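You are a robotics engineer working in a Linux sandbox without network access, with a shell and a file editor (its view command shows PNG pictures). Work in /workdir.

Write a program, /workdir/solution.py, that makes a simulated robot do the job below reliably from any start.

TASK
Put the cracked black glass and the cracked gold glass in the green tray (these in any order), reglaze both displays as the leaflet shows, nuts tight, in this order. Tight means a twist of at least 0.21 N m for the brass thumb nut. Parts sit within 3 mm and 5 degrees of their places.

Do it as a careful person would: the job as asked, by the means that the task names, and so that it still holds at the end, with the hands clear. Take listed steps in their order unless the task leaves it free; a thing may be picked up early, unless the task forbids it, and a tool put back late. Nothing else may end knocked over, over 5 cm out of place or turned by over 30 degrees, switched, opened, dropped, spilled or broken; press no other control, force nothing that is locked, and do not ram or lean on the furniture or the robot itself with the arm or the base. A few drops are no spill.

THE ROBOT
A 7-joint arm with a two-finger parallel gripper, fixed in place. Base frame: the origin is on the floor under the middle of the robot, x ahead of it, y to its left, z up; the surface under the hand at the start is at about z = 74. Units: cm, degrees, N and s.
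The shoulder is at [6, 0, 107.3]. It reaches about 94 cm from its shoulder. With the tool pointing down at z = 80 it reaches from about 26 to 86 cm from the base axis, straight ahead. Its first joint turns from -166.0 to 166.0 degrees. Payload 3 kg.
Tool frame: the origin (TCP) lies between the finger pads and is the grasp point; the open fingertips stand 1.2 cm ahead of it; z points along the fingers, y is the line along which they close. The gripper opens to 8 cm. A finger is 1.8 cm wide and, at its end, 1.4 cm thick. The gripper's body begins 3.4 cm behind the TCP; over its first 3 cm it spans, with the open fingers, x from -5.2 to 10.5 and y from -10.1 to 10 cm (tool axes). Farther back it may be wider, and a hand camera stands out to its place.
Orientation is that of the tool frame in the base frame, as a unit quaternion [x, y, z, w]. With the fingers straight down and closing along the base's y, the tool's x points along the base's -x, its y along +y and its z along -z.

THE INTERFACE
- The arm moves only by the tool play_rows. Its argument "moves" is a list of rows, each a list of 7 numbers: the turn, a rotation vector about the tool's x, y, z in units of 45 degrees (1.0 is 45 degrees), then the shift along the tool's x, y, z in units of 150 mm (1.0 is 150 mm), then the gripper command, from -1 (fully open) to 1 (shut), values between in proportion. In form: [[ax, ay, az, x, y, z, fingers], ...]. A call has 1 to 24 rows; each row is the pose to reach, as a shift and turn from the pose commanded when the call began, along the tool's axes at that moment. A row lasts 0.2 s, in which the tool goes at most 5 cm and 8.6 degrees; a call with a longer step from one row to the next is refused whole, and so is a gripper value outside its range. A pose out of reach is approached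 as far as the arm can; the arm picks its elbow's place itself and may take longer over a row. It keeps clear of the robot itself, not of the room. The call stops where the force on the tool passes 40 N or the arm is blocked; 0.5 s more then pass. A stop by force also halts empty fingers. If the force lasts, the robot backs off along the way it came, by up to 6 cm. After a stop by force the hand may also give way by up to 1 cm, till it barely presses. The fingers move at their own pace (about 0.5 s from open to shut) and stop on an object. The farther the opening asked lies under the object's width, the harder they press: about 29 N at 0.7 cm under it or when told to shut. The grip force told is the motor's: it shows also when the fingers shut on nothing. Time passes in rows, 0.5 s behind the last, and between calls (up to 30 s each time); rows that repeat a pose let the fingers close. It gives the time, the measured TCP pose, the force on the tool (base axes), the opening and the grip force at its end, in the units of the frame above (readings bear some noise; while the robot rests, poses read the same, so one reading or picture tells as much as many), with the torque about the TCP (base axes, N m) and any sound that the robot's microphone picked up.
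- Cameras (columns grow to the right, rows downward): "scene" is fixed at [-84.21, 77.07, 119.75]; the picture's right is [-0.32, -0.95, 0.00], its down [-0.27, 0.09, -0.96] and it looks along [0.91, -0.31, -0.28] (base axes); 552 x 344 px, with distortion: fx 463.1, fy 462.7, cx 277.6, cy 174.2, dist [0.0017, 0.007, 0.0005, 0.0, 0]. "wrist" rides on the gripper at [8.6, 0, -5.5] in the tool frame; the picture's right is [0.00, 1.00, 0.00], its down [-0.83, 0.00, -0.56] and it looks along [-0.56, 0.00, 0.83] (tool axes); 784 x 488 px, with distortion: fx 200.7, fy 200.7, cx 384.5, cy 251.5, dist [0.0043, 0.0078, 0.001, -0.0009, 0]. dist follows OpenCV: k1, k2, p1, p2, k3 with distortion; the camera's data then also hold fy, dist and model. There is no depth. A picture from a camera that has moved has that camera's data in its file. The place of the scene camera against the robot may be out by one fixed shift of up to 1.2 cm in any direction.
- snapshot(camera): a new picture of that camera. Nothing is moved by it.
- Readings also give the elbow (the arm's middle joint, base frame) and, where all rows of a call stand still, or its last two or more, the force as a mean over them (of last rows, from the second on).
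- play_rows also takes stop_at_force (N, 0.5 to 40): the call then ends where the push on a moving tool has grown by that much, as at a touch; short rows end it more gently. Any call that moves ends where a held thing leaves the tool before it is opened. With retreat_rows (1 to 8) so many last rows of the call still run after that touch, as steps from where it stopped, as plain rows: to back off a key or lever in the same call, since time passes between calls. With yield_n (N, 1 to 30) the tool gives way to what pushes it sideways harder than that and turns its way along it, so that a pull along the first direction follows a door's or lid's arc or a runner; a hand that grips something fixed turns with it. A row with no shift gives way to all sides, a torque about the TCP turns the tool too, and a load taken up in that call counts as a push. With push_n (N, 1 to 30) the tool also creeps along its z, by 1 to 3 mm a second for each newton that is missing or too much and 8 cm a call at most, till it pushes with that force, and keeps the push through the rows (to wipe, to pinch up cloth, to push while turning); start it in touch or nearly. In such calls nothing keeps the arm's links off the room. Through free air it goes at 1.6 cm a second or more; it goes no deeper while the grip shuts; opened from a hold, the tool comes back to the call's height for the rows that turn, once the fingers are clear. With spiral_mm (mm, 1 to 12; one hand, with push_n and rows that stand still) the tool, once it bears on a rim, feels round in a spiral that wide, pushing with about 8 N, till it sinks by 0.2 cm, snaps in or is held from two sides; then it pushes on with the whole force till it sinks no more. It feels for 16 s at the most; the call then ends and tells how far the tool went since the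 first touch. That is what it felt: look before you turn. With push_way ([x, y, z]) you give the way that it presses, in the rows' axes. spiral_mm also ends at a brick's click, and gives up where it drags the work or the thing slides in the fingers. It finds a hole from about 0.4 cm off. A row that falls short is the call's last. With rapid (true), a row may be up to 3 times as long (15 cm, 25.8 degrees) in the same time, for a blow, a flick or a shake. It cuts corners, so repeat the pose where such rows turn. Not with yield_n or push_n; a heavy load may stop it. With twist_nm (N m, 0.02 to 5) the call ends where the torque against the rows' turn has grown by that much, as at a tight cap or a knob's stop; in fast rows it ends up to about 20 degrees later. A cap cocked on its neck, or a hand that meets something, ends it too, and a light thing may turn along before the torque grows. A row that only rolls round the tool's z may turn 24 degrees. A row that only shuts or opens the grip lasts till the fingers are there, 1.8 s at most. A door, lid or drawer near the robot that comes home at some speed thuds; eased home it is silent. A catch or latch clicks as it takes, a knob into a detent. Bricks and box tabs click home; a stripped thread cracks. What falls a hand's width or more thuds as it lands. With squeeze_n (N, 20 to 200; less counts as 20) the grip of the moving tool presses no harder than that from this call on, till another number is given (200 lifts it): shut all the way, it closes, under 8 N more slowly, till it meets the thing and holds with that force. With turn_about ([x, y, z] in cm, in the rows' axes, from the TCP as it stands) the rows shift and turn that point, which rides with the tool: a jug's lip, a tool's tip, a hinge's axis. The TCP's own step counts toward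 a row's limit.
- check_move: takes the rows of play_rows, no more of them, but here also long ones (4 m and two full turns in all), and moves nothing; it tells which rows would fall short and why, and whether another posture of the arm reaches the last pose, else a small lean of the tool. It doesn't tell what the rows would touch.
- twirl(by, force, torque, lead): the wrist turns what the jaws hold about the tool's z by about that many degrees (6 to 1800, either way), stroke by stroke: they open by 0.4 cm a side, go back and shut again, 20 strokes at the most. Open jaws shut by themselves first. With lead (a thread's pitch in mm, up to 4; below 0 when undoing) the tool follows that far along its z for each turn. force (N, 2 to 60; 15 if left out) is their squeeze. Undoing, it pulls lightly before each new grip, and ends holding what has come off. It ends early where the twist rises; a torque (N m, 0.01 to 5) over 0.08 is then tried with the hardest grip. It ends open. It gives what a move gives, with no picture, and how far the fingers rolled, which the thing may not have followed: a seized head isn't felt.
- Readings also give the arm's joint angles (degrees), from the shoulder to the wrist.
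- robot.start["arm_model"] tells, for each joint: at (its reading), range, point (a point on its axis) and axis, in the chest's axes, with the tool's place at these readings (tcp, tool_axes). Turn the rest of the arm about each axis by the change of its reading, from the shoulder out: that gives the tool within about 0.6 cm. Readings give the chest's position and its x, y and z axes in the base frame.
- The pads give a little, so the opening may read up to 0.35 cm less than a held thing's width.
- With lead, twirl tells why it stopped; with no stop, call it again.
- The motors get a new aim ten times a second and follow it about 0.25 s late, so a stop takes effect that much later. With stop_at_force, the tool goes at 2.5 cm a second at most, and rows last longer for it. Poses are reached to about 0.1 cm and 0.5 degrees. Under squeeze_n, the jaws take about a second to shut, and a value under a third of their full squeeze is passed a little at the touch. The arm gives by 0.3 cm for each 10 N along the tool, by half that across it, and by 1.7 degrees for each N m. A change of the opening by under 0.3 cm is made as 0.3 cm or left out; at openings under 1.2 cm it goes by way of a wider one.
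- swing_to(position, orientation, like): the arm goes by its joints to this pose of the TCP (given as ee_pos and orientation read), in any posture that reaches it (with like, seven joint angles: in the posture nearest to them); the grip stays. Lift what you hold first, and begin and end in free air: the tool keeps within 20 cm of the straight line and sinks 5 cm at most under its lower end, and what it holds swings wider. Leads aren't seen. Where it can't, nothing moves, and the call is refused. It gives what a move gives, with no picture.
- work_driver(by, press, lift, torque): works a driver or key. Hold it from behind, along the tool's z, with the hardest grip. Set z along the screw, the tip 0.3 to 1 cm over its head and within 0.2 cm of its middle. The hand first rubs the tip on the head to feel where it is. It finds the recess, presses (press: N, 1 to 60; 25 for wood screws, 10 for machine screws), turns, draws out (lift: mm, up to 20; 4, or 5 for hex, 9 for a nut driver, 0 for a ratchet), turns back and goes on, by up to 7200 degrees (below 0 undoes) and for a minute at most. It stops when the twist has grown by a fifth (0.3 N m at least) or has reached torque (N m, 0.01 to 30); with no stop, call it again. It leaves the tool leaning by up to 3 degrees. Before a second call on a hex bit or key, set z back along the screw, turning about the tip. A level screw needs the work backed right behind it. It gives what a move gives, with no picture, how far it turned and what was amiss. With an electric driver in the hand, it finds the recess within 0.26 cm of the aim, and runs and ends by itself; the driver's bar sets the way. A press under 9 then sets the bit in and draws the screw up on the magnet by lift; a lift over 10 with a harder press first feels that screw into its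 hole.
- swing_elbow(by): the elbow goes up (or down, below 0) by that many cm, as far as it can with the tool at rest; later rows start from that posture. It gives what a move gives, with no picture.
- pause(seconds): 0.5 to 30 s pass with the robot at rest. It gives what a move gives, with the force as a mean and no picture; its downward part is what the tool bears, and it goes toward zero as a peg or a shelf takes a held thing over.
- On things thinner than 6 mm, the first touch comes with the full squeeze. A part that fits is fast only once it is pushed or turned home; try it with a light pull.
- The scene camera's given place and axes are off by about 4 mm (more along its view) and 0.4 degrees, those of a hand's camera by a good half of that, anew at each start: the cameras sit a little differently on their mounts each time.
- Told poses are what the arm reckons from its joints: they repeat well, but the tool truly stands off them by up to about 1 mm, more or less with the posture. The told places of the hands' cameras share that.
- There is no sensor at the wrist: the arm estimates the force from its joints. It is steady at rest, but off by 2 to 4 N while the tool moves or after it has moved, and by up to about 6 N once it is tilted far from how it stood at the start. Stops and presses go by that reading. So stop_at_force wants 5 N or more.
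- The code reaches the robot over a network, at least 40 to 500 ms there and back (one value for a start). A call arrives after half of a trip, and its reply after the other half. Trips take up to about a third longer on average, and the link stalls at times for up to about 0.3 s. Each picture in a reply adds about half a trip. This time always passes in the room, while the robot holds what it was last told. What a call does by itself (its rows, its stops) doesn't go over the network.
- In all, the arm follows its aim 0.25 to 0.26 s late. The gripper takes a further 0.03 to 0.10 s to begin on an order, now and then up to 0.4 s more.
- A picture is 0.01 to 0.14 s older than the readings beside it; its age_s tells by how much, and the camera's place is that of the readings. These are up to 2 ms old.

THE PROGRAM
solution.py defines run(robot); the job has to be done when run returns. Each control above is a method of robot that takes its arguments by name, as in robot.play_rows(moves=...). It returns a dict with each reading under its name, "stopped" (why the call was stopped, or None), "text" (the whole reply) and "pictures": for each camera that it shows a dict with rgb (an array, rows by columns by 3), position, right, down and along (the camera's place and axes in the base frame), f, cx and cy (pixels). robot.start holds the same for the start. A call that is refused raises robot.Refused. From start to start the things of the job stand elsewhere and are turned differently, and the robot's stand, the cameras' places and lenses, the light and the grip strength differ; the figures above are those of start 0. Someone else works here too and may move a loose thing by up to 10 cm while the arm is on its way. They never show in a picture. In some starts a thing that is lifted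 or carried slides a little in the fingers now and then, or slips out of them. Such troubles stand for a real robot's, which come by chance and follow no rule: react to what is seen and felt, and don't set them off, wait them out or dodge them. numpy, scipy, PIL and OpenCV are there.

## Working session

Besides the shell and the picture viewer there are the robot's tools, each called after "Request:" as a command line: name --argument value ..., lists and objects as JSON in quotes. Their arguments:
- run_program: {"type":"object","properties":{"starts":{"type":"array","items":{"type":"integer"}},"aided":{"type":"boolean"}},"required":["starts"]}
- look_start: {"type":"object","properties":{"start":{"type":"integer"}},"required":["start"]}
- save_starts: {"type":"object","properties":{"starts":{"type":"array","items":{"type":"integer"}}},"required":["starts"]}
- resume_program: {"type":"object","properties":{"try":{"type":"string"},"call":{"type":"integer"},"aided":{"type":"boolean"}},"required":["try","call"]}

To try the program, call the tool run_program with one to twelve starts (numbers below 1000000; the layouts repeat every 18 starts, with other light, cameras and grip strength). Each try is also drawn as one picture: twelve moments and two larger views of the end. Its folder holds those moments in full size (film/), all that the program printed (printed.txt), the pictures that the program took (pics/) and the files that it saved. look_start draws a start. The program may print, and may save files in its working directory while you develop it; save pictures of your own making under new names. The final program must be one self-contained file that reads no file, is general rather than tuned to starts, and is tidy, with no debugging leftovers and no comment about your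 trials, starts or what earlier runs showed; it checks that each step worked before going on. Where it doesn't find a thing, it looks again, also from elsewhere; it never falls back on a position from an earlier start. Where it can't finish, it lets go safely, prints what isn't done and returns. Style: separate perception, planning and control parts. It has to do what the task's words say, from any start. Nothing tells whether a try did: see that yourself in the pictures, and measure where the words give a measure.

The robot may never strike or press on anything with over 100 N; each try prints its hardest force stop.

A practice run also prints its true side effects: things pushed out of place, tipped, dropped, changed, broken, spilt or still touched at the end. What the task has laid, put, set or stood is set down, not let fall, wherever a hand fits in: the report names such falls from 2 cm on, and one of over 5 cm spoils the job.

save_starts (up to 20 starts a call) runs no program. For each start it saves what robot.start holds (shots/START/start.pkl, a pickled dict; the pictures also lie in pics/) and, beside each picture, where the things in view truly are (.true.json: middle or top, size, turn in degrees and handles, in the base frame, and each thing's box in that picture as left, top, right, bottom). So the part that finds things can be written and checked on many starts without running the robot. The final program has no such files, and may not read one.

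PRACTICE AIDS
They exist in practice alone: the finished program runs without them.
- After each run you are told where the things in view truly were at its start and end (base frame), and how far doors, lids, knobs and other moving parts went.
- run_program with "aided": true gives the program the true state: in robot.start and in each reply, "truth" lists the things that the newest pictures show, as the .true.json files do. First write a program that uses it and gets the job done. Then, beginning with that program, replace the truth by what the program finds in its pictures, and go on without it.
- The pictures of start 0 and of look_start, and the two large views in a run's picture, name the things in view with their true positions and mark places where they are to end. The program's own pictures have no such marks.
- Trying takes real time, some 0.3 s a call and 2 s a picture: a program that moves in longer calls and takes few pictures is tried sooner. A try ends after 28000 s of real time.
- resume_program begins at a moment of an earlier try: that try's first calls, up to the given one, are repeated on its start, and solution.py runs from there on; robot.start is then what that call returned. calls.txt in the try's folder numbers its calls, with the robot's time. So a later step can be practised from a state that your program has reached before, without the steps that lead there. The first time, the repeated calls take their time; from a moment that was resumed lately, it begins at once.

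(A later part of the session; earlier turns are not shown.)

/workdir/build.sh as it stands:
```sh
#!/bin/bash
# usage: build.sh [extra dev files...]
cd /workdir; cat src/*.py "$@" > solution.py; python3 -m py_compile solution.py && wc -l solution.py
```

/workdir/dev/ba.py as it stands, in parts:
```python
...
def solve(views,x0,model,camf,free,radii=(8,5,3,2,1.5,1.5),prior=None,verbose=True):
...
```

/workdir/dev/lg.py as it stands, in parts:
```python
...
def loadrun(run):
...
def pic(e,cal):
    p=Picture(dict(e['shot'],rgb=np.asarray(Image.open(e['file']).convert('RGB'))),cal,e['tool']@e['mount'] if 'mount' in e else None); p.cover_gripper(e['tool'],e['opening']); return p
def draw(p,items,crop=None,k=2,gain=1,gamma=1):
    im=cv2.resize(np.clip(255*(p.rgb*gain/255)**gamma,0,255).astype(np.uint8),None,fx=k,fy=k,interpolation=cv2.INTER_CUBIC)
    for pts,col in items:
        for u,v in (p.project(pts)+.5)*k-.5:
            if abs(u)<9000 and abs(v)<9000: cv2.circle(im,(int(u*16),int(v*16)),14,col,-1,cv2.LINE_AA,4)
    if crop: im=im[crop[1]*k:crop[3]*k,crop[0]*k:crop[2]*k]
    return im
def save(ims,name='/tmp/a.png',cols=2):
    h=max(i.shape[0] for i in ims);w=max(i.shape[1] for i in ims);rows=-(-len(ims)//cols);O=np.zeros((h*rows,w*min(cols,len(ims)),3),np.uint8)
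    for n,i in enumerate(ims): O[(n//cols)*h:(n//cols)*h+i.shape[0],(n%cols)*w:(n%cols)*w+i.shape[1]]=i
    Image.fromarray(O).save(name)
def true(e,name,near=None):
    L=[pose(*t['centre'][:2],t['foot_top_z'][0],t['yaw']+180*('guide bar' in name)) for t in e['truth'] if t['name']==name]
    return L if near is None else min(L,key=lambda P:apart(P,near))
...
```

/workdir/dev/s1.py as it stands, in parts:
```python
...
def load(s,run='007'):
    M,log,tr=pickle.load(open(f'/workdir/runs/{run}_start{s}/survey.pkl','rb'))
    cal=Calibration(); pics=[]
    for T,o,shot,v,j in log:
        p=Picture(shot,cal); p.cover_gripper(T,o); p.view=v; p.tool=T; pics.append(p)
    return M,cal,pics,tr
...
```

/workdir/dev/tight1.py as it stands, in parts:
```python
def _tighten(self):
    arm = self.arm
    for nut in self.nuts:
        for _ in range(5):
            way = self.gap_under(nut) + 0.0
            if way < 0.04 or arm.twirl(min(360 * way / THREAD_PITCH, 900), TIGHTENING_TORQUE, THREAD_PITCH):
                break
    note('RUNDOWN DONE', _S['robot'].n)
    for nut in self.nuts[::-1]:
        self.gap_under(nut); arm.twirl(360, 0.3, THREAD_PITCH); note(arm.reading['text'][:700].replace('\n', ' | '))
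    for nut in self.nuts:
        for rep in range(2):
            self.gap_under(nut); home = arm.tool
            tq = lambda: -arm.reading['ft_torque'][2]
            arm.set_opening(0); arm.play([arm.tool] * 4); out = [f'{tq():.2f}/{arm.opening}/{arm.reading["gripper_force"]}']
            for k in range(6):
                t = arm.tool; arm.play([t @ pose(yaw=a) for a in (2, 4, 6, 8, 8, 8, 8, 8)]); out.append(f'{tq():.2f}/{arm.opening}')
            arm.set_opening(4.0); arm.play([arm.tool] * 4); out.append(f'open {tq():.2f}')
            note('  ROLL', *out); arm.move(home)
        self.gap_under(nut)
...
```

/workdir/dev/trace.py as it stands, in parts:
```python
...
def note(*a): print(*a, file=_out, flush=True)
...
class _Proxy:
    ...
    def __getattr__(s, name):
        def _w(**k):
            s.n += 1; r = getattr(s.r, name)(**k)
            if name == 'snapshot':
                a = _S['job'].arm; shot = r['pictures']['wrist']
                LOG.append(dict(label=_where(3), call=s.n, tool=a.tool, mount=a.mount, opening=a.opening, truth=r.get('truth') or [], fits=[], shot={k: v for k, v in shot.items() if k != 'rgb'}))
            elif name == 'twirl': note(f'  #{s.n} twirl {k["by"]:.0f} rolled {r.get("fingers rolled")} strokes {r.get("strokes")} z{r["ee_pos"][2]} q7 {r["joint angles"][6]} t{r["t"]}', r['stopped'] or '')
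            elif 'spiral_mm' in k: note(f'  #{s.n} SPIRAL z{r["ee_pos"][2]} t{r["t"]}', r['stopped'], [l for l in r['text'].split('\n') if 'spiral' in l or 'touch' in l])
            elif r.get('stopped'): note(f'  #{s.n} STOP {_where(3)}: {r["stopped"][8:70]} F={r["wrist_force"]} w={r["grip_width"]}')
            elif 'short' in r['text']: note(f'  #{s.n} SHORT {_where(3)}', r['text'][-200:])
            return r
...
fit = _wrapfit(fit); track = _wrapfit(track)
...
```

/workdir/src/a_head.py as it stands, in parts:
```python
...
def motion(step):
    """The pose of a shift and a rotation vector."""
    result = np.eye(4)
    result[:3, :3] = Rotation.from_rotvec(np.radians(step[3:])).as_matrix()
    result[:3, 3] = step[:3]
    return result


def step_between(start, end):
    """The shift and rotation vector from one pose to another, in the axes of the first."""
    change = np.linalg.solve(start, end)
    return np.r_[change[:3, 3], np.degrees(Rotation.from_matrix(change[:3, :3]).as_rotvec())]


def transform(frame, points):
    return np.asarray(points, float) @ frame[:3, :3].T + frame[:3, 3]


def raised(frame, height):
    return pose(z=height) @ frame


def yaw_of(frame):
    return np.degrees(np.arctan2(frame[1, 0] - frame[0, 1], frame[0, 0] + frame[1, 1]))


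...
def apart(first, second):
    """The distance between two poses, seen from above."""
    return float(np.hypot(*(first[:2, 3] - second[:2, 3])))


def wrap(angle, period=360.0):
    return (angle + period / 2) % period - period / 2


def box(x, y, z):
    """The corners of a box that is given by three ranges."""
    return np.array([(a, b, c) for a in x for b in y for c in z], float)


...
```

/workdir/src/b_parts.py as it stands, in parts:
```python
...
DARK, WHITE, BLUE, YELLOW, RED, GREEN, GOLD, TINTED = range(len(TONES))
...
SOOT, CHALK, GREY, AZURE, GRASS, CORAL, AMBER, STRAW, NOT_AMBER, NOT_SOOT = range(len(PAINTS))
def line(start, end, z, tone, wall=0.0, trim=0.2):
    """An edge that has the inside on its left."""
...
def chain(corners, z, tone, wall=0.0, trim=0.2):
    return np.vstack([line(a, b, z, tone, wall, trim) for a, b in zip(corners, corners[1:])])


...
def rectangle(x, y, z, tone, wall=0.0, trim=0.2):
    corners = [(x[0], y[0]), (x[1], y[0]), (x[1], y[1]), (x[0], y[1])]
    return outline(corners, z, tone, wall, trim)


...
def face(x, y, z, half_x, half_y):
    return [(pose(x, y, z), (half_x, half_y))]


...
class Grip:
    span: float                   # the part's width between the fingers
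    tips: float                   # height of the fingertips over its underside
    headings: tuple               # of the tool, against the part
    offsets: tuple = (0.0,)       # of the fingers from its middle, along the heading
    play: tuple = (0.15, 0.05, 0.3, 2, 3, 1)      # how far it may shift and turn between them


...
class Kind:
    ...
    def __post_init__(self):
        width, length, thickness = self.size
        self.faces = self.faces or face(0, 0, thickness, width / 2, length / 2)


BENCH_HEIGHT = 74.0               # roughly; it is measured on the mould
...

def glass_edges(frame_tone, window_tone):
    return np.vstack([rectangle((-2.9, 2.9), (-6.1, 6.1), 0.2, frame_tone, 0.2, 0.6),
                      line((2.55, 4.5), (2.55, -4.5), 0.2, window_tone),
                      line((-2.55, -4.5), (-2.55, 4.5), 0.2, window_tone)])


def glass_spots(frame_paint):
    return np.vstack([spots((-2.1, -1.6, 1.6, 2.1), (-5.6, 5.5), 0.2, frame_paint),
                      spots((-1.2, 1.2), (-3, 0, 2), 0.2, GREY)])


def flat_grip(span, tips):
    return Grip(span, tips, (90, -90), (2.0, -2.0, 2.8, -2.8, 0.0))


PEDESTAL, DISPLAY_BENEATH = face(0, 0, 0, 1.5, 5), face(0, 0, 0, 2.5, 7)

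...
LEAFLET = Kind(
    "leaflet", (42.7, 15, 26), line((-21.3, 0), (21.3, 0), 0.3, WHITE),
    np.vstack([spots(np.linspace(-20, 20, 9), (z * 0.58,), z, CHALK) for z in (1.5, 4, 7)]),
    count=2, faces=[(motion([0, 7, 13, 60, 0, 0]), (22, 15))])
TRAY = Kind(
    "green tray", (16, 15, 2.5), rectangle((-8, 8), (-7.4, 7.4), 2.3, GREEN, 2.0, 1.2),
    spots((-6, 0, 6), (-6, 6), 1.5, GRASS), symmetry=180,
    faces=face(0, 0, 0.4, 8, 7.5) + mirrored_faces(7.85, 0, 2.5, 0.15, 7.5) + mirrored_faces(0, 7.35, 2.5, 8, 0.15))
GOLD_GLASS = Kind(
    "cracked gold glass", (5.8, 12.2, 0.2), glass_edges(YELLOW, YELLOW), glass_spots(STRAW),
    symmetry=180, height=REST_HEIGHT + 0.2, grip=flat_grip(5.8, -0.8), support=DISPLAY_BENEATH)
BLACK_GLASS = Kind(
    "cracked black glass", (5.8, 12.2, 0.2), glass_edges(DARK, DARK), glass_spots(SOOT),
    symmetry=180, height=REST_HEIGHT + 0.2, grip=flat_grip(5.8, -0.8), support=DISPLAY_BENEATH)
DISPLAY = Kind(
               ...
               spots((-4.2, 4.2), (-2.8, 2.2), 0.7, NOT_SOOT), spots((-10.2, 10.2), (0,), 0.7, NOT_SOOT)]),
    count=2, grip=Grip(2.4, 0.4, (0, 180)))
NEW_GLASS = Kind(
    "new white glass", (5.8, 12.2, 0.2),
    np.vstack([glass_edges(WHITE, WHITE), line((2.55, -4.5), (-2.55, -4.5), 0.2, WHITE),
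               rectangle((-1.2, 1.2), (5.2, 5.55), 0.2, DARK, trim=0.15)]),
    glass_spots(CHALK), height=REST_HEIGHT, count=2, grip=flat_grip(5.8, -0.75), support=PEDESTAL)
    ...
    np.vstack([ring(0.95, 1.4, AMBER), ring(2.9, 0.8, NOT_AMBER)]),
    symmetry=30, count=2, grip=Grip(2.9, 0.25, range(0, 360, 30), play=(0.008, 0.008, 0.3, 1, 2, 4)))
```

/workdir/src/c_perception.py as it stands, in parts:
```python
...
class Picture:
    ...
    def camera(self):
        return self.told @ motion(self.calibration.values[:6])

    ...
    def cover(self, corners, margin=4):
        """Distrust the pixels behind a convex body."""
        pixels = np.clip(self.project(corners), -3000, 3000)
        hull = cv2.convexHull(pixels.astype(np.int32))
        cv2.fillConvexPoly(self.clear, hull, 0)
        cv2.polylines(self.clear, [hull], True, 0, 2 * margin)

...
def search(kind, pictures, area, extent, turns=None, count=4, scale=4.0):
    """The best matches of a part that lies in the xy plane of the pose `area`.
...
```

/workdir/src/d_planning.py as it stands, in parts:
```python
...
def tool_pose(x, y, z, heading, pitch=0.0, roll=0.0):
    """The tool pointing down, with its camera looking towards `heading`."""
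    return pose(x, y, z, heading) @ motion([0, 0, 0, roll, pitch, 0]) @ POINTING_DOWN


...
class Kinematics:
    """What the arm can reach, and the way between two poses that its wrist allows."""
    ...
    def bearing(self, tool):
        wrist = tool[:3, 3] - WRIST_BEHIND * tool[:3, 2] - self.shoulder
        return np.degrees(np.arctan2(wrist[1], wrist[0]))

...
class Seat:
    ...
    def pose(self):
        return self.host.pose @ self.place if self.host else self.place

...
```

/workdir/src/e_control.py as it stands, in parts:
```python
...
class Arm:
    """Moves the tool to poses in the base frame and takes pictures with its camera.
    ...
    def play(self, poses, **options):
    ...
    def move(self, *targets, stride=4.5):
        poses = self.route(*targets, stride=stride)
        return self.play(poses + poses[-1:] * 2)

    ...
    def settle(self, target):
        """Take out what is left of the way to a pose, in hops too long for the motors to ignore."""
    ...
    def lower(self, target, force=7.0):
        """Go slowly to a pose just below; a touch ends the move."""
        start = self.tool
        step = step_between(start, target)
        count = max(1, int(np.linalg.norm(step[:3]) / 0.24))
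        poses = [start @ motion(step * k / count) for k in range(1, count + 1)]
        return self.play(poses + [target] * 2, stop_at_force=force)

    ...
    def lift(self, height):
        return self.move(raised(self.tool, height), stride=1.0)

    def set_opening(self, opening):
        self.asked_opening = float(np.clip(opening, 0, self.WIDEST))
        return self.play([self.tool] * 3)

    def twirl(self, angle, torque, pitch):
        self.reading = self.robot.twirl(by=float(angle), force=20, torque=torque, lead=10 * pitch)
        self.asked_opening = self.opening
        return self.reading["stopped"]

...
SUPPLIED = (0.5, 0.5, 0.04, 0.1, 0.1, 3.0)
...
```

```bash
cd /workdir && cat > /tmp/v.py <<'EOF'
exec(open('/workdir/dev/lg.py').read())
import collections
R=collections.defaultdict(list)
for s in (2,4,5,6,8,10,11,12,13,15,16,17):
    M,cal,E=loadrun(f'027_start{s}/../027_start{s}')
    T=[t for e in E[:14] for t in e['truth'] if t['name']=='scrap'][0]
    P=pose(*T['top'][:2],M[2,3]-2,T['yaw'])
    last=None
    for e in E[:30]:
        for f in e['fits']:
            if 'cracked' in f[0]: last=f[2]
        if not (e['label'].startswith('take') or 'take_stock' in e['label'] or any(f[0]=='green tray' for f in e['fits'])): continue
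        p=pic(e,cal); held=bool(e['fits'])
        if held: p.cover(transform(last,box((-2.9,2.9),(-6.1,6.1),(0,.2))))
        elif np.hypot(*np.linalg.solve(P,p.camera[:,3])[:2])>30: continue
        for y,z,w in ((7.4,2.3,2.0),(7.5,2.4,2.0),(7.5,2.4,1.2),(7.5,2.4,.4),(7.5,2.4,0)):
            TRAY.edges=rectangle((-8,8),(-y,y),z,GREEN,w,1.2)
            s_=fit(TRAY,P,[p],SUPPLIED,(10,6,4,2.5,1.5)); R[(held,y,z,w)].append((s_.merit,s_.support,s_.visible,apart(s_.pose,P)))
for k,v in sorted(R.items()): print(k,len(v),np.mean(v,0),np.min(v,0),np.max(v,0)[3].round(2))
EOF
python3 /tmp/v.py
```

```text
(False, 7.4, 2.3, 2.0) 11 [0.94 0.95 1.   0.13] [0.82 0.89 1.   0.04] 0.2
(False, 7.5, 2.4, 0) 11 [0.87 0.88 1.   0.28] [0.69 0.69 1.   0.04] 1.2
(False, 7.5, 2.4, 0.4) 11 [0.85 0.86 1.   0.29] [0.7  0.7  1.   0.02] 0.96
(False, 7.5, 2.4, 1.2) 11 [0.89 0.9  1.   0.25] [0.64 0.7  1.   0.03] 0.44
(False, 7.5, 2.4, 2.0) 11 [0.95 0.96 1.   0.09] [0.84 0.86 1.   0.03] 0.14
(True, 7.4, 2.3, 2.0) 23 [0.81 0.89 0.64 0.1 ] [0.56 0.74 0.51 0.01] 0.25
(True, 7.5, 2.4, 0) 23 [0.77 0.85 0.65 0.08] [0.54 0.69 0.51 0.01] 0.13
(True, 7.5, 2.4, 0.4) 23 [0.8  0.88 0.65 0.06] [0.55 0.75 0.51 0.01] 0.11
(True, 7.5, 2.4, 1.2) 23 [0.81 0.89 0.64 0.1 ] [0.56 0.78 0.51 0.02] 0.21
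(True, 7.5, 2.4, 2.0) 23 [0.82 0.89 0.64 0.18] [0.56 0.74 0.51 0.03] 0.34
```

```bash
cd /workdir && cat /tmp/p1.py; ls shots | head -30; ls runs | tail -40 | tr '\n' ' '; for s in 5 6 8; do grep -B3 -A8 "left the tool" runs/027_start$s/trace.txt | cut -c1-170; done
```

```text
exec(open('/workdir/dev/lg.py').read())
# offline check of stock taking and planning
for r in ('016_start1','016_start0','016_start3'):
    M,cal,E=loadrun(r); S=[e for e in E if 'take_stock' in e['label']]; pics=[pic(e,cal) for e in S]
    class A: pass
    arm=A(); arm.kinematics=Kinematics.__new__(Kinematics); arm.kinematics.shoulder=np.array([6,0,107.3])
    b=Bench(arm); b.mould=M; it=iter(pics); b.view=lambda t: next(it); b.take_stock()
    print(r,[p.kind.name.split()[-2] for p in b.parts])
    tray=b.find(TRAY,M)
    for p in b.parts:
        k=p.kind
        if k is TRAY: continue
        seat={GOLD_GLASS:Seat(pose(1.5,0,.6),.5,host=tray),BLACK_GLASS:Seat(pose(-1.5,0,.6),.5,host=tray),NEW_GLASS:Seat(M@pose(4.2,0,.78),1),PAD:Seat(M@pose(4.2,0,.98),1),BAR:Seat(M@pose(0,-6.4,0),1),PLATE:Seat(M@pose(z=1.45),1),NUT:Seat(M@pose(9.8,0,3.05),1)}[k]
        t=time.time(); g=plan_grasp(k,p.pose,seat.poses(k),b.relief(p),M[:3,3],arm.kinematics)
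        goal=choose_goal(k,seat.poses(k),np.linalg.inv(g.tool),b.relief(p),arm.kinematics)
        print('  ',k.name,f'h{heading_of(g.tool):.0f} {transform(g.tool,(0,0,1.2))} lean {180-tilt_of(g.tool):.0f} open {g.opening:.1f} drop',np.array(release_height(b.relief(p),goal@g.tool,k.grip.span)),f'{time.time()-t:.2f}s')
0
1
10
11
12
13
14
15
16
17
2
3
4
5
6
7
8
9
006_start9 007_start18 007_start19 007_start20 007_start21 007_start22 007_start9 008_start9 009_start9 010_start9 011_start9 012_start9 013_start9 014_start9 015_start3 016_start0 016_start1 016_start3 017_start3 018_start3 019_start3 020_start3 021_start3 022_start3 023_start0 024_start0 025_start0 026_start3 027_start10 027_start11 027_start12 027_start13 027_start15 027_start16 027_start17 027_start2 027_start4 027_start5 027_start6 027_start8   #234 refresh      (29.10 -8.84 0.49 y-15.6 t0.0,0.0) m0.98 moved 0.07/0.1 err[-0.03  0.  ]
  grasp h90 [-0.    2.   -0.75] lean 0 open 7.2
  #240 refresh      (29.11 -8.82 0.48 y-15.6 t-0.1,-0.0) m0.95 moved 0.02/0.1 err[-0.02  0.01]
  #242 STOP lift<pick<transfer: in row 3: the held thing left the tool; the commanded pose is  F=[1.7, 0.7, 0.6] w=4.88
  put_back holding=False
  LOOK_FOR new white glass #242
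   found (34.35 -10.97 -1.85 y-6.9 t-0.0,3.1)
  put_back holding=False
real 420s cpu 18s pictures 76
  #154 refresh      (4.39 15.90 -2.07 y19.3 t-0.0,0.1) m0.83 moved 0.11/0.1 err[-0.07  0.02]
  grasp h-0 [0.  0.  0.4] lean 0 open 3.8
  #160 refresh      (4.39 15.92 -2.08 y19.2 t-0.0,0.1) m0.81 moved 0.08/0.1 err[-0.06  0.03]
  #163 STOP travel<carry<place: in row 5: the held thing left the tool; the commanded pose is  F=[0.7, -0.4, -1.0] w=1.34
  put_back holding=False
  LOOK_FOR black guide bar #163
   found (3.74 17.20 -2.03 y22.0 t0.0,0.0)
  #170 refresh      (3.76 17.22 -2.03 y21.9 t-0.0,-0.0) m0.87 moved 0.04/0.1 err[0.02 0.  ]
  grasp h180 [-0.    0.    0.52] lean 6 open 3.8
  #176 refresh      (3.75 17.21 -2.05 y21.9 t-0.0,-0.0) m0.78 moved 0.05/0.0 err[ 0. -0.]
  #179 STOP travel<carry<place: in row 9: the held thing left the tool; the commanded pose is  F=[2.0, -1.0, -0.7] w=1.34
  put_back holding=False
  LOOK_FOR black guide bar #179
   found (3.14 15.36 -2.04 y0.1 t0.0,-0.0)
  #186 refresh      (3.14 15.36 -2.05 y0.1 t-0.0,0.0) m0.84 moved 0.05/0.1 err[-0.04  0.02]
  grasp h-0 [-0.   0.   0.4] lean 0 open 3.8
  #192 refresh      (3.15 15.35 -2.08 y0.1 t-0.0,0.0) m0.71 moved 0.08/0.0 err[-0.03  0.  ]
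  #197 measure_hold (-0.01 6.39 2.65 y-179.9 t-0.8,0.1) m0.55 moved 0.07/0.5 err[-0.    0.09] hold[-0.09  0.    1.67]
  #199 measure_hold (0.01 6.37 1.46 y-180.0 t0.1,-0.0) m0.62 moved 0.01/0.1 err[-0.1   0.07] hold[-0.09  0.01  1.66]
  #86 refresh      (-19.26 -9.25 0.45 y5.6 t-0.1,0.0) m0.76 moved 0.07/0.1 err[0.04 0.14]
  grasp h90 [-0.    2.   -0.75] lean 0 open 6.8
  #92 refresh      (-19.26 -9.24 0.50 y5.7 t-0.1,-0.0) m0.68 moved 0.02/0.1 err[0.05 0.16]
  #95 STOP travel<carry<place: in row 13: the held thing left the tool; the commanded pose is F=[-0.8, 0.3, 0.8] w=4.59
  put_back holding=False
  LOOK_FOR bare display #95
   found (-1.98 -2.14 0.77 y-2.6 t-3.0,0.0)
  #102 refresh      (-1.98 -2.12 0.74 y-3.0 t-2.3,-0.1) m0.77 moved 0.03/0.9 err[0.1  0.08]
  grasp h90 [-0.    1.97 -0.17] lean 0 open 6.8
  #108 refresh      (-1.99 -2.12 0.78 y-3.0 t-2.1,-0.0) m0.77 moved 0.04/0.2 err[0.09 0.08]
  #112 measure_hold (4.25 0.05 2.85 y-0.3 t0.1,-0.2) m0.82 moved 0.09/0.3 err[0.04 0.11] hold[1.94 0.01 1.17]
  #114 measure_hold (4.21 0.00 0.96 y0.2 t0.3,0.1) m0.77 moved 0.00/0.2 err[0.08 0.1 ] hold[1.94 0.01 1.17]
```

```bash
cd /workdir && cat > dev/lay.py <<'EOF'
exec(open('/workdir/dev/lg.py').read())
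def layout(n):
    T={}
    for f in glob.glob(f'/workdir/shots/{n}/pics/*.true.json'):
        d=json.load(open(f)); d=d if isinstance(d,list) else d.get('things') or list(d.values())[0]
        for t in d:
            c=t.get('centre') or t.get('top'); T[(t['name'],round(c[0]),round(c[1]))]=t
    return list(T.values())
if __name__=='__main__' and len(sys.argv)>1:
    for n in map(int,sys.argv[1:]):
        L=layout(n); m=[t for t in L if 'mould' in t['name']][0]; M=pose(*m['centre'][:2],76,m['yaw'])
        print(n,M[:2,3],m['yaw'])
        for t in L:
            c=t.get('centre') or t.get('top'); print('  ',t['name'],transform(np.linalg.inv(M),c),t.get('size'),round(wrap(t.get('yaw',0)-m['yaw'])))
EOF
python3 dev/lay.py 13
```

```text
13 [51.5  6.1] -90.0
   cracked black glass [-27.9  -8.4   0.8] [5.8, 12.2, 0.2] 3
   scrap [-21.2   8.4  -1.6] [15.4, 14.4] 178
   cracked gold glass [-18.7  -7.8   0.8] [5.8, 12.2, 0.2] 3
   bare display [-27.8 -10.    0.6] [5.4, 11.2, 0.2] 3
   new white glass [23.7 -4.9  0.6] [5.8, 12.2, 0.2] 4
   orange press pad [-37.2 -13.1   0.7] [5.6, 11.8, 0.4] 1
   black guide bar [ 2.9 13.6 -1.3] [17.0, 2.4, 1.5] -11
   bare display [-18.6  -9.4   0.6] [5.4, 11.2, 0.2] 3
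   new white glass [32.9 -4.3  0.6] [5.8, 12.2, 0.2] 4
   orange press pad [-41.    5.2   0.7] [5.6, 11.8, 0.4] -8
   black guide bar [  2.5 -17.8  -1.3] [17.0, 2.4, 1.5] -175
   clear press plate [31.  17.2 -0.3] [22.0, 13.2, 3.5] -89
   brass thumb nut [41.  -7.1 -1.3] [3.0, 3.0, 1.5] 105
   brass thumb nut [ 26.6 -17.6  -1.3] [3.0, 3.0, 1.5] -180
   bonding mould [0.  0.  0.8] [23.0, 18.0, 5.7] 0
   new glass rest [28.3 -4.6 -0.8] [14.0, 10.0, 2.5] 4
```

```bash
cd /workdir && for s in 2 4 10 12; do echo == $s; sed -n '/RUNDOWN/,$p' runs/027_start$s/trace.txt | cut -c1-260 | grep -v "^t: "; done; grep -B22 RUNDOWN runs/027_start2/trace.txt | cut -c1-150
```

```text
== 2
RUNDOWN DONE 401
  #406 gap 0.02 (-9.82 0.02 2.27 y20.2 t-0.1,-0.0)
  #407 twirl 360 rolled 360.0 strokes 6 z79.98 q7 -107.4 t928.9 
  #414 gap -0.06 (9.77 -0.02 2.19 y13.6 t0.0,-0.1)
  #415 twirl 360 rolled 360.0 strokes 3 z79.91 q7 119.3 t961.6 
  #422 gap 0.15 (9.79 -0.01 2.40 y2.5 t0.0,-0.0)
  ROLL -0.20/2.89/25.7 0.08/2.93 0.09/2.93 0.17/2.89 -0.06/2.89 0.08/2.93 0.04/2.93 open 0.06
  #438 gap 0.15 (9.79 -0.01 2.40 y15.2 t0.0,-0.0)
  ROLL -0.09/2.89/25.9 -0.06/2.93 0.06/2.93 0.24/2.85 -0.21/2.89 -0.00/2.93 0.27/2.93 open 0.16
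  #454 gap 0.16 (9.79 -0.01 2.41 y1.0 t0.0,-0.0)
  #462 gap -0.03 (-9.81 -0.02 2.22 y-0.8 t0.1,-0.1)
  ROLL -0.05/2.93/25.7 -0.04/2.93 0.09/2.85 -0.20/2.89 -0.07/2.93 0.02/2.93 -0.03/2.85 open 0.11
  #478 gap 0.11 (-9.81 -0.01 2.36 y1.1 t0.1,0.0)
  ROLL 0.13/2.93/26.0 -0.01/2.93 0.09/2.85 -0.24/2.89 -0.06/2.93 0.05/2.93 -0.07/2.85 open -0.00
  #494 gap 0.09 (-9.81 -0.02 2.34 y13.7 t0.1,-0.0)
  put_back holding=False
real 1331s cpu 20s pictures 118
== 4
RUNDOWN DONE 418
  #423 gap -0.05 (-9.80 -0.02 2.20 y-5.3 t0.1,0.1)
  #424 twirl 360 rolled 360.0 strokes 4 z79.91 q7 102.6 t988.5 
  #431 gap -0.01 (9.79 -0.01 2.24 y15.9 t-0.0,-0.0)
  #432 twirl 360 rolled 360.0 strokes 4 z79.85 q7 -30.6 t1031.6 
  #437 gap -0.01 (9.79 -0.01 2.24 y15.9 t-0.0,-0.0)
  ROLL -0.07/2.91/26.9 -0.39/2.86 -0.51/2.86 -0.20/2.94 -0.02/2.94 -0.11/2.86 -0.56/2.89 open -0.20
  #453 gap -0.01 (9.79 -0.01 2.24 y13.1 t-0.0,-0.0)
  ROLL -0.11/2.94/26.6 -0.03/2.91 -0.57/2.86 -0.07/2.91 -0.30/2.94 0.10/2.89 -0.26/2.86 open -0.22
  #469 gap -0.03 (9.78 -0.01 2.22 y0.2 t0.0,-0.1)
  #476 gap -0.07 (-9.81 -0.01 2.18 y14.1 t0.0,-0.1)
  ROLL 0.04/2.89/27.0 -0.38/2.86 -0.42/2.94 -0.23/2.94 -0.03/2.86 -0.42/2.89 -0.33/2.94 open -0.16
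  #492 gap 0.06 (-9.81 -0.01 2.31 y17.5 t0.0,-0.0)
  ROLL -0.23/2.89/27.2 -0.57/2.86 -0.24/2.94 -0.20/2.94 -0.18/2.89 -0.44/2.89 -0.34/2.94 open -0.28
  #508 gap 0.06 (-9.81 -0.01 2.31 y17.5 t0.0,-0.0)
  put_back holding=False
real 1335s cpu 22s pictures 126
== 10
RUNDOWN DONE 385
  #390 gap -0.00 (-9.79 -0.00 2.25 y-0.5 t-0.0,0.1)
  #391 twirl 360 rolled 27.0 strokes 2 z79.93 q7 22.9 t1084.5 the twist at the wrist rose to the torque asked for
  #398 gap -0.06 (9.77 -0.02 2.19 y-0.4 t0.0,-0.1)
  #399 twirl 360 rolled 184.0 strokes 6 z79.84 q7 -36.0 t1143.4 the twist at the wrist rose to the torque asked for
  #404 gap -0.07 (9.77 -0.01 2.18 y-2.1 t-0.0,-0.1)
  ROLL -0.54/2.86/43.3 -0.14/2.92 0.04/2.92 -0.23/2.86 -0.50/2.86 -0.24/2.92 0.05/2.89 open -0.05
  #420 gap -0.04 (9.79 -0.00 2.21 y-2.2 t-0.0,-0.1)
  ROLL -0.29/2.86/44.1 -0.15/2.92 -0.01/2.92 0.17/2.86 -0.45/2.86 -0.14/2.92 -0.12/2.89 open -0.05
  #436 gap -0.04 (9.78 -0.01 2.21 y19.7 t-0.0,-0.1)
  #443 gap -0.08 (-9.81 -0.00 2.17 y0.1 t0.0,-0.1)
  ROLL -0.09/2.92/44.0 -0.02/2.86 -0.33/2.86 -0.46/2.89 -0.29/2.92 -0.04/2.86 -0.53/2.86 open -0.03
  #459 gap 0.02 (-9.81 -0.01 2.27 y14.0 t-0.0,-0.0)
  ROLL -0.04/2.92/44.2 -0.13/2.86 -0.49/2.86 -0.54/2.89 -0.32/2.92 0.27/2.86 -0.41/2.86 open -0.02
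  #475 gap 0.02 (-9.80 0.01 2.27 y1.6 t-0.0,-0.0)
  put_back holding=False
real 1396s cpu 21s pictures 116
== 12
RUNDOWN DONE 386
  #391 gap -0.07 (-9.81 0.01 2.18 y-4.0 t-0.1,0.0)
  #392 twirl 360 rolled 64.0 strokes 3 z79.88 q7 -38.7 t887.0 the twist at the wrist rose to the torque asked for
  #399 gap -0.01 (9.77 -0.02 2.24 y1.7 t0.0,-0.1)
  #400 twirl 360 rolled 205.0 strokes 4 z79.89 q7 -2.3 t924.9 the twist at the wrist rose to the torque asked for
  #405 gap -0.09 (9.78 0.00 2.16 y1.5 t-0.0,-0.1)
  ROLL -0.35/2.86/34.1 -0.34/2.9 -0.20/2.92 -0.15/2.89 -0.19/2.86 -0.34/2.91 -0.30/2.92 open -0.18
  #421 gap -0.08 (9.80 0.00 2.17 y17.2 t-0.0,-0.0)
  ROLL -0.26/2.86/33.5 -0.28/2.89 -0.38/2.92 -0.09/2.9 -0.34/2.86 -0.47/2.91 -0.30/2.92 open -0.25
  #437 gap -0.10 (9.78 0.00 2.15 y-2.0 t-0.0,-0.1)
  #444 gap 0.01 (-9.81 -0.01 2.26 y13.8 t0.1,-0.0)
  ROLL -0.20/2.92/34.3 -0.04/2.89 -0.48/2.86 -0.33/2.92 -0.40/2.92 -0.16/2.87 -0.50/2.86 open -0.20
  #460 gap 0.00 (-9.81 -0.01 2.25 y13.2 t0.1,-0.0)
  ROLL -0.17/2.92/34.3 -0.24/2.89 -0.43/2.86 -0.43/2.91 -0.24/2.92 0.05/2.87 -0.71/2.86 open -0.29
  #476 gap 0.02 (-9.81 -0.01 2.27 y13.5 t0.1,-0.0)
  put_back holding=False
real 1237s cpu 18s pictures 115
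  #331 twirl 600 rolled 600.0 strokes 5 z80.41 q7 19.5 t542.2 
  #334 check        (9.82 0.03 2.72 y88.7 t0.3,0.4) m1.00 moved 0.34/0.9 err[0.15 0.07]
brass thumb nut at (30.40 0.77 -2.02 y5.8 t-0.0,0.0) t=545.8 #334
  #337 refresh      (30.38 0.83 -2.01 y6.7 t-0.0,0.0) m0.89 moved 0.07/0.8 err[ 0.05 -0.01]
  grasp h0 [ 0.   -0.    0.25] lean 0 open 4.3
  #343 refresh      (30.38 0.84 -2.01 y7.9 t-0.0,-0.0) m0.90 moved 0.01/1.2 err[ 0.05 -0.  ]
  #348 measure_hold (-9.82 -0.11 5.96 y119.4 t-0.3,1.0) m0.78 moved 0.01/0.9 err[ 0.07 -0.04] hold[ 0.03 -0.    1.39]
  #350 measure_hold (-9.73 -0.04 3.91 y121.1 t0.2,4.7) m0.78 moved 0.08/4.8 err[-0.02 -0.05] hold[0.11 0.   1.41]
  #354 STOP lower<place<transfer: in row 5: the force on the tool changed by as much as was aske F=[-2.4, 1.4, 0.9] w=2.96
  #355 measure_hold (-9.78 -0.06 3.00 y119.7 t0.1,3.6) m0.90 moved 0.07/3.5 err[ 0.02 -0.03] hold[0.18 0.   1.44]
  #356 twirl 600 rolled 600.0 strokes 5 z80.41 q7 41.8 t618.6 
  #359 check        (-9.79 0.05 2.75 y118.8 t0.5,1.1) m1.00 moved 0.32/2.7 err[0.1  0.05]
  #366 gap 0.52 (9.78 -0.01 2.77 y-1.7 t0.0,-0.1)
  #367 twirl 900 rolled 900.0 strokes 6 z80.24 q7 119.6 t686.0 
  #374 gap 0.36 (9.79 -0.00 2.61 y3.7 t-0.0,-0.0)
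  #375 twirl 900 rolled 900.0 strokes 6 z80.13 q7 -28.8 t755.5 
  #380 gap -0.04 (9.77 -0.01 2.21 y1.2 t0.0,-0.1)
  #387 gap 0.58 (-9.81 -0.02 2.83 y15.5 t0.1,-0.1)
  #388 twirl 900 rolled 900.0 strokes 6 z80.28 q7 118.9 t823.7 
  #395 gap 0.22 (-9.80 -0.01 2.47 y19.1 t0.1,0.0)
  #396 twirl 633 rolled 633.0 strokes 4 z79.89 q7 52.8 t872.7 
  #401 gap 0.02 (-9.81 0.01 2.27 y-4.0 t-0.1,-0.0)
RUNDOWN DONE 401
```

```bash
cd /workdir && ls dev; cat dev/s2.py | head -40; python3 -c "
exec(open('/workdir/dev/lg.py').read())
np.set_printoptions(precision=4)
M,cal,E=loadrun('027_start2/../027_start2'); print(M[:3,3],yaw_of(M),cal.values.tolist())"; sed -n '330,332p;399,403p' runs/027_start2/calls.txt | cut -c1-200
```

```text
ba.py
base0.py
cals.pkl
cam0.py
dims.py
errs.py
exp1.py
exp2.py
exp3.py
exp4.py
exp5.py
lay.py
lg.py
m1.json
m1.py
m2.py
m3.pkl
m3.py
m4.pkl
m4.py
m5.pkl
m5.py
m6.py
mont.py
moulds.pkl
refit.py
s1.py
s2.py
s3.py
st.py
t1.py
tight1.py
trace.py
exec(open('/workdir/dev/lg.py').read())
def old(s):
    M,log,tr=pickle.load(open(f'/workdir/runs/007_start{s}/survey.pkl','rb')); cal=Calibration(); pics=[]
    for T,o,shot,v,j in log: p=Picture(shot,cal); p.cover_gripper(T,o); pics.append(p)
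    M,cal.values=pickle.load(open('/workdir/dev/cals.pkl','rb'))[s]
    return M,pics[-3:],tr
def new(r):
    M,cal,E=loadrun(r); S=[e for e in E if 'take_stock' in e['label']]
    return M,[pic(e,cal) for e in S],sum((e['truth'] for e in S),[])
for a in sys.argv[1:]:
    M,sv,tr=old(int(a)) if len(a)<3 else new(a); o=[]; t=time.time()
    for k in (TRAY,GOLD_GLASS,BLACK_GLASS,NEW_GLASS,PAD,BAR,PLATE,NUT):
        fs=detect(k,sv,M@pose(z=-2),(54,33),[k.height],SUPPLIED)
        T=[np.array(x['centre']) for x in tr if x['name']==k.name]
        o.append(k.name.split()[-2][:3]+' '+' '.join(('*' if min([np.hypot(*(c[:2]-f.pose[:2,3])) for c in T] or [0])<1 else '')+f'{f.merit*100:.0f}' for f in fs[:k.count+1]))
    print(a,f'{time.time()-t:.0f}s',' | '.join(o))
[35.6849 37.1933 76.0629] -45.01625350687899 [-0.07269427407152532, -0.0248430025896512, 0.36155893410262685, -0.07779264289444936, 0.05087856987188295, 0.05477021324374286, 0.22177018598114648, 0.6580712660731761, -0.03592085366973407, 0.0007927332121095482]
330 502.3 s snapshot
331 542.2 s twirl
332 543.4 s play_rows
399 876.0 s play_rows
400 877.6 s play_rows
401 879.0 s play_rows
402 879.1 s snapshot
403 880.8 s play_rows
```

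```bash
cd /workdir && cat > dev/exp6.py <<'EOF'

def run(robot):
    _S['robot'] = robot
    arm = Arm.__new__(Arm); arm.robot = robot; arm.reading = robot.start; arm.asked_opening = 4.3
    arm.kinematics = Kinematics.__new__(Kinematics); arm.kinematics.shoulder = np.array([6, 0, 107.3])
    M = pose(35.6849, 37.1933, 76.0629, -45.016)
    tq = lambda: arm.reading['ft_torque'][2]
    def rest(n, s=0.5):
        o = []
        for _ in range(n): arm.reading = robot.pause(seconds=s); o.append(tq())
        return np.array(o)
    def over(x):
        arm.set_opening(4.3); arm.lift(3.5); st = M @ pose(x); T = tool_pose(*st[:2, 3], M[2, 3] + 2.2 + .45 + 1.2, 0)
        T = tool_pose(*T[:3, 3], arm.kinematics.bearing(T) + 150); arm.move(raised(T, 3.5)); arm.settle(raised(T, .5)); arm.lower(T); return T
    def roll(a, step, **k):
        t = arm.tool; r = arm.play([t @ pose(yaw=b) for b in np.arange(step, a + .01, step)] + [t @ pose(yaw=a)] * 2, **k)
        return r, step_between(t, arm.tool)[5]
    T = over(-9.8)
    note('noise', rest(8), rest(4, 3), arm.reading['text'].replace('\n', ' | ')[:600])
    for step in (3, 8):
        for th in (.05, .1, .15, .2, .25):
            arm.move(T @ pose(yaw=20)); arm.move(T); z = tq(); r, a = roll(60, step, twist_nm=th); note('free', step, th, bool(r), f'{a:.0f} {z:.2f} {tq():.2f}')
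    for x in (-9.8, 9.8, -9.8):
        T = over(x)
        for stroke in range(2):
            arm.set_opening(4.3); arm.move(T); z = rest(3); arm.set_opening(0); out = []
            for k in range(30):
                t = T @ pose(yaw=4 * k + 4); arm.play([t] * 4); out.append(f'{tq()*100:.0f}/{arm.opening*100-280:.0f}')
            arm.set_opening(4.3); note('curve', x, z, *out, rest(3), f'{arm.reading["gripper_force"]}')
    for step in (3, 8):
        for th in (.2, .25, .3, .35, .4):
            arm.set_opening(4.3); arm.move(T); arm.set_opening(0); z = tq(); r, a = roll(66 if step == 3 else 120, step, twist_nm=th); note('tight', step, th, bool(r), f'{a:.0f} {z:.2f} {tq():.2f}')
    for th in (.2, .25, .3):
        arm.set_opening(4.3); arm.move(T); arm.reading = robot.twirl(by=120, force=60, torque=th, lead=1.0); note('twirl', th, arm.reading['stopped'], arm.reading.get('fingers rolled'), arm.reading['text'].replace('\n', ' | ')[-330:])
    arm.set_opening(4.3); arm.lift(6)
EOF
./build.sh dev/trace.py dev/exp6.py
```

```text
1430 solution.py
```

Request:
resume_program --try "027_start2" --call 401

```text
start 2: the program ran to its end; ended at 1498 s after 363 calls; force stops 0; side effects: none; picture: runs/028_start2/film.png
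truly, at the start (base frame, cm): cracked black glass middle [6.7, 49.7, 76.8], turned -34.0 degrees; scrap top [27.3, 62.1, 74.4], turned -156.0 degrees; cracked gold glass middle [14.2, 44.5, 76.8], turned -34.0 degrees; bare display middle [5.8, 48.4, 76.6], turned -34.0 degrees; new white glass middle [39.5, 15.4, 76.6], turned -53.0 degrees; orange press pad middle [0.5, 56.5, 76.7], turned -42.0 degrees; black guide bar middle [47.3, 49.5, 74.7], turned -81.0 degrees; bare display middle [13.3, 43.2, 76.6], turned -34.0 degrees; new white glass middle [45.0, 8.1, 76.6], turned -53.0 degrees; orange press pad middle [13.2, 71.5, 76.7], turned -37.0 degrees; black guide bar middle [20.4, 30.3, 74.7], turned -16.0 degrees; clear press plate middle [66.1, 25.9, 75.7], turned 150.0 degrees; brass thumb nut middle [57.7, 16.3, 74.7], turned -131.0 degrees; brass thumb nut middle [50.9, 21.1, 74.7], turned 175.0 degrees; display rest middle [9.5, 45.8, 75.2], turned -34.0 degrees; green tray middle [27.3, 62.1, 75.2], turned -156.0 degrees
truly, at the end (base frame, cm): cracked black glass middle [25.8, 61.6, 74.7], turned 24.0 degrees; scrap top [27.3, 62.1, 74.4], turned -156.0 degrees; cracked gold glass middle [28.7, 62.6, 74.5], turned 24.0 degrees; new white glass middle [38.7, 34.1, 76.9], turned -45.0 degrees; orange press pad middle [38.7, 34.0, 77.2], turned -46.0 degrees; black guide bar middle [40.4, 41.6, 76.7], turned -45.0 degrees; new white glass middle [32.8, 40.1, 76.9], turned -45.0 degrees; orange press pad middle [32.8, 40.1, 77.2], turned -46.0 degrees; black guide bar middle [31.2, 32.7, 76.7], turned 135.0 degrees; clear press plate middle [35.8, 37.1, 79.2], turned 135.0 degrees; brass thumb nut middle [28.9, 44.1, 79.0], turned -20.0 degrees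; brass thumb nut middle [42.7, 30.1, 79.0], turned 159.0 degrees; bonding mould middle [35.8, 37.1, 76.8], turned -45.0 degrees; green tray middle [27.3, 62.1, 75.2], turned -156.0 degrees; display rest middle [9.5, 45.8, 75.2], turned -34.0 degrees; press pad rest middle [0.5, 56.6, 75.2], turned -42.0 degrees
```

```bash
cd /workdir && cut -c1-900 runs/028_start2/trace.txt
```

```text
noise [-0.2  -0.21 -0.2  -0.21 -0.21 -0.21 -0.21 -0.22] [-0.21 -0.21 -0.21 -0.22] t: 920.6 | ee_pos: [28.71, 44.12, 79.87] | orientation: [0.959, 0.282, 0.0, 0.0] | wrist_force: [-0.2, 0.2, -0.9] | mean force: [-0.25, 0.2, -0.82] | ft_torque: [-0.23, -0.09, -0.22] | grip_width: 4.48 | gripper_force: 0.1 | joint angles: [30.0, 25.7, 28.7, 135.8, -30.4, 24.3, -128.4] | elbow: [21.49, 13.51, 132.61] | chest position: [0.01, 0.02, 107.3] | chest axes: [[1.0, 0.0, 0.0], [0.0, 1.0, 0.0], [0.0, 0.0, 1.0]]
free 3 0.05 True 35 -0.02 -0.07
free 3 0.1 True 24 -0.15 -0.12
free 3 0.15 True 43 -0.19 -0.08
free 3 0.2 True 40 -0.05 0.17
free 3 0.25 False 60 0.07 0.00
free 8 0.05 True 23 -0.13 -0.03
free 8 0.1 False 60 0.11 0.07
free 8 0.15 False 60 -0.05 -0.14
free 8 0.2 True 26 -0.31 0.06
free 8 0.25 False 60 -0.09 -0.14
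curve -9.8 [-0.1  -0.12 -0.11] -1/13 3/13 4/13 2/13 10/13 9/13 -22/9 -27/5 -15/5 24/9 14/13 13/13 10/13 3/13 -3/13 -20/9 -6/5 7/9 14/13 -4/13 2/13 -9/13 -28/9 -27/5 0/5 -7/13 -14/13 -14/13 -1/13 -8/13 [-0.13 -0.13 -0.13] 0.1
curve -9.8 [-0.14 -0.15 -0.15] -17/9 -3/5 10/9 6/13 -8/13 -6/13 -9/13 -19/9 -3/9 16/9 15/13 13/13 11/13 3/13 -6/13 -21/9 -17/9 -1/9 7/13 0/13 5/13 3/13 3/9 -18/9 15/9 5/13 4/13 0/13 7/13 -2/13 [-0.05 -0.04 -0.05] 0.0
curve 9.8 [-0.11 -0.13 -0.11] 0/13 -23/13 -6/9 -13/9 9/9 15/13 3/13 9/13 1/13 -7/9 -7/9 27/9 23/9 34/13 21/13 -4/13 -5/13 -14/9 -7/9 5/9 -10/13 -13/13 3/13 -13/13 -23/9 -30/9 17/9 10/13 5/13 -2/13 [-0.21 -0.21 -0.21] 0.1
curve 9.8 [-0.06 -0.06 -0.07] -22/13 -2/13 1/9 14/5 24/9 17/13 8/13 2/13 3/13 -4/9 -17/9 -2/5 16/9 9/13 -7/13 -8/13 -15/13 -24/9 -8/5 10/9 0/13 -5/13 1/13 -17/13 -29/13 -13/9 9/9 25/9 22/13 15/13 [-0.01 -0.01  0.  ] 0.1
curve -9.8 [-0.21 -0.21 -0.22] -5/9 12/5 21/9 8/13 1/13 -2/13 -1/13 8/9 4/5 22/9 3/13 -7/13 -4/13 -6/13 7/13 -8/9 6/5 19/9 16/13 13/13 15/13 1/13 5/9 -7/5 33/9 27/13 7/13 7/13 3/13 5/13 [0.1  0.09 0.1 ] 0.0
curve -9.8 [0.07 0.07 0.08] -17/9 -10/9 6/9 9/13 15/13 9/13 -11/13 -8/9 -6/9 26/9 28/13 5/13 -7/13 -10/13 -3/13 -9/9 18/5 27/9 8/13 8/13 3/13 0/13 -8/9 -1/5 31/5 28/13 8/13 -3/13 -1/13 -1/13 [-0.07 -0.08 -0.08] 0.0
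tight 3 0.2 True 43 -0.17 -0.23
tight 3 0.25 True 7 -0.16 -0.05
tight 3 0.3 True 8 -0.19 -0.01
tight 3 0.35 False 66 0.10 -0.03
tight 3 0.4 True 8 -0.24 0.08
tight 8 0.2 True 11 -0.24 -0.02
tight 8 0.25 True 8 -0.25 0.09
tight 8 0.3 True 50 -0.10 -0.26
tight 8 0.35 True 9 -0.10 -0.12
tight 8 0.4 False 120 -0.02 -0.06
twirl 0.2 the twist at the wrist rose to the torque asked for 1.0 ip_width: 4.56 | gripper_force: 0.2 | joint angles: [28.3, 26.0, 30.2, 135.7, -31.3, 24.8, -120.0] | elbow: [21.9, 13.29, 132.6] | chest position: [0.01, 0.02, 107.3] | chest axes: [[1.0, 0.0, 0.0], [0.0, 1.0, 0.0], [0.0, 0.0, 1.0]] | fingers rolled: 1.0 | strokes: 2 | stopped: the twist at the wrist rose to the torque asked for
twirl 0.25 the twist at the wrist rose to the torque asked for 2.0 p_width: 4.56 | gripper_force: 0.0 | joint angles: [27.8, 26.2, 30.5, 135.6, -31.5, 25.0, -118.9] | elbow: [22.0, 13.21, 132.49] | chest position: [0.01, 0.02, 107.3] | chest axes: [[1.0, 0.0, 0.0], [0.0, 1.0, 0.0], [0.0, 0.0, 1.0]] | fingers rolled: 2.0 | strokes: 2 | stopped: the twist at the wrist rose to the torque asked for
twirl 0.3 the twist at the wrist rose to the torque asked for 2.0 p_width: 4.56 | gripper_force: 0.2 | joint angles: [27.2, 26.3, 31.1, 135.6, -32.2, 25.1, -118.7] | elbow: [22.09, 13.11, 132.5] | chest position: [0.01, 0.02, 107.3] | chest axes: [[1.0, 0.0, 0.0], [0.0, 1.0, 0.0], [0.0, 0.0, 1.0]] | fingers rolled: 2.0 | strokes: 2 | stopped: the twist at the wrist rose to the torque asked for
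```

```bash
cd /workdir
python3 - <<'EOF'
def sub(path, *pairs):
    s=open(path).read()
    for a,b in pairs:
        assert s.count(a)==1,(path,a,s.count(a))
        s=s.replace(a,b)
    open(path,'w').write(s)
sub('src/b_parts.py',
("""                      line((2.55, 4.5), (2.55, -4.5), 0.2, window_tone),
                      line((-2.55, -4.5), (-2.55, 4.5), 0.2, window_tone)])""",
"""                      chain([(2.55, 4.5), (2.55, -4.47), (-2.55, -4.47), (-2.55, 4.5)], 0.2, window_tone)])"""),
("def glass_edges(frame_tone, window_tone):","def glass_edges(tone):"),
("0.2, frame_tone, 0.2, 0.6)","0.2, tone, 0.2, 0.6)"),("0.2, window_tone)])","0.2, tone)])"),
("glass_edges(YELLOW, YELLOW)","glass_edges(YELLOW)"),("glass_edges(DARK, DARK)","glass_edges(DARK)"),
("""    np.vstack([glass_edges(WHITE, WHITE), line((2.55, -4.5), (-2.55, -4.5), 0.2, WHITE),
               rectangle(""","""    np.vstack([glass_edges(WHITE), rectangle("""),
("""glass_spots(STRAW),
    symmetry=180, height""","""glass_spots(STRAW),
    height"""),
("""glass_spots(SOOT),
    symmetry=180, height""","""glass_spots(SOOT),
    height"""),
("rectangle((-8, 8), (-7.4, 7.4), 2.3, GREEN, 2.0, 1.2)","rectangle((-8, 8), (-7.5, 7.5), 2.4, GREEN, 2.0, 1.2)"),
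("(2.0, -2.0, 2.8, -2.8, 0.0))","(2.0, -2.0, 2.8, -2.8, 0.0, 3.7, -3.7, 4.6, -4.6))"),
("""    play: tuple = (0.15""","""    rolls: tuple = (0.0,)         # of the tool; the fingers square a thick part up as they shut
    play: tuple = (0.15"""),
("grip=Grip(2.4, 0.4, (0, 180)))","grip=Grip(2.4, 0.4, (0, 180), rolls=ROLLS))"),
("grip=Grip(2.9, 0.25, range(0, 360, 30), play=","grip=Grip(2.9, 0.25, range(0, 360, 30), rolls=ROLLS, play="),
("PEDESTAL, DISPLAY_BENEATH =","ROLLS = (0, 4, -4, 8, -8, 12, -12)\nPEDESTAL, DISPLAY_BENEATH ="),
("faces=[(motion([0, 7, 13, 60, 0, 0]), (22, 15))])","faces=[(motion([0, 7.5, 13, 60, 0, 0]), (21.4, 15))])"),
("""        self.faces = self.faces or face(0, 0, thickness, width / 2, length / 2)
""","""        self.faces = self.faces or face(0, 0, thickness, width / 2, length / 2)
        self.corners = box((-width / 2, width / 2), (-length / 2, length / 2), (0, thickness))
"""),
)
EOF
cat > /tmp/v.py <<'EOF'
exec(open('/workdir/dev/lg.py').read())
ims=[]
for run in ('027_start13','027_start16','027_start6'):
    M,cal,E=loadrun(run); S=[e for e in E if 'take_stock' in e['label']]; pics=[pic(e,cal) for e in S]
    sc,L=search(LEAFLET,pics,M@pose(z=-2)@pose(-15,25),(70,12),turns=np.arange(-21,22,1.5),count=6,scale=2.0)[0]
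    for sc,L in search(LEAFLET,pics,M@pose(z=-2)@pose(-15,25),(70,12),turns=np.arange(-21,22,1.5),count=6,scale=2.0):
        if abs(np.linalg.solve(M,L)[0,3])<20: break
    s=fit(LEAFLET,L,pics,(.01,.5,.01,.01,.01,2)); print(sc,np.linalg.solve(M,L)[:3,3],yaw_of(L)-yaw_of(M),np.linalg.solve(M,s.pose)[:3,3],yaw_of(s.pose)-yaw_of(M),s.support)
    f=s.pose@LEAFLET.faces[0][0]; pts=np.vstack([transform(f,line(a,b,0,0,trim=0)[:,:3]) for a,b in (((-21.4,-15),(21.4,-15)),((21.4,-15),(21.4,15)),((-21.4,15),(-21.4,-15)))])
    for p in pics[:2]: ims.append(draw(p,[(pts[::2],(255,0,0))],(150,200,784,440),1) if 0 else cv2.resize(draw(p,[(pts[::2],(255,0,0))],(100,200,740,420),3),None,fx=.5,fy=.5,interpolation=cv2.INTER_AREA))
save(ims,cols=2)
EOF
python3 /tmp/v.py
```

```text
0.6518941521644592 [-7.5 21.  -2. ] -3.000000000000014 [-7.51 20.89 -2.  ] -3.058427192604782 0.0
0.6931926608085632 [-4.5 26.  -2. ] -1.5 [-4.5  25.99 -2.  ] -0.6018207783946963 0.0
0.639958381652832 [-4.5 25.  -2. ] 3.0 [-4.49 24.89 -2.  ] 3.428739710502242 0.0
```

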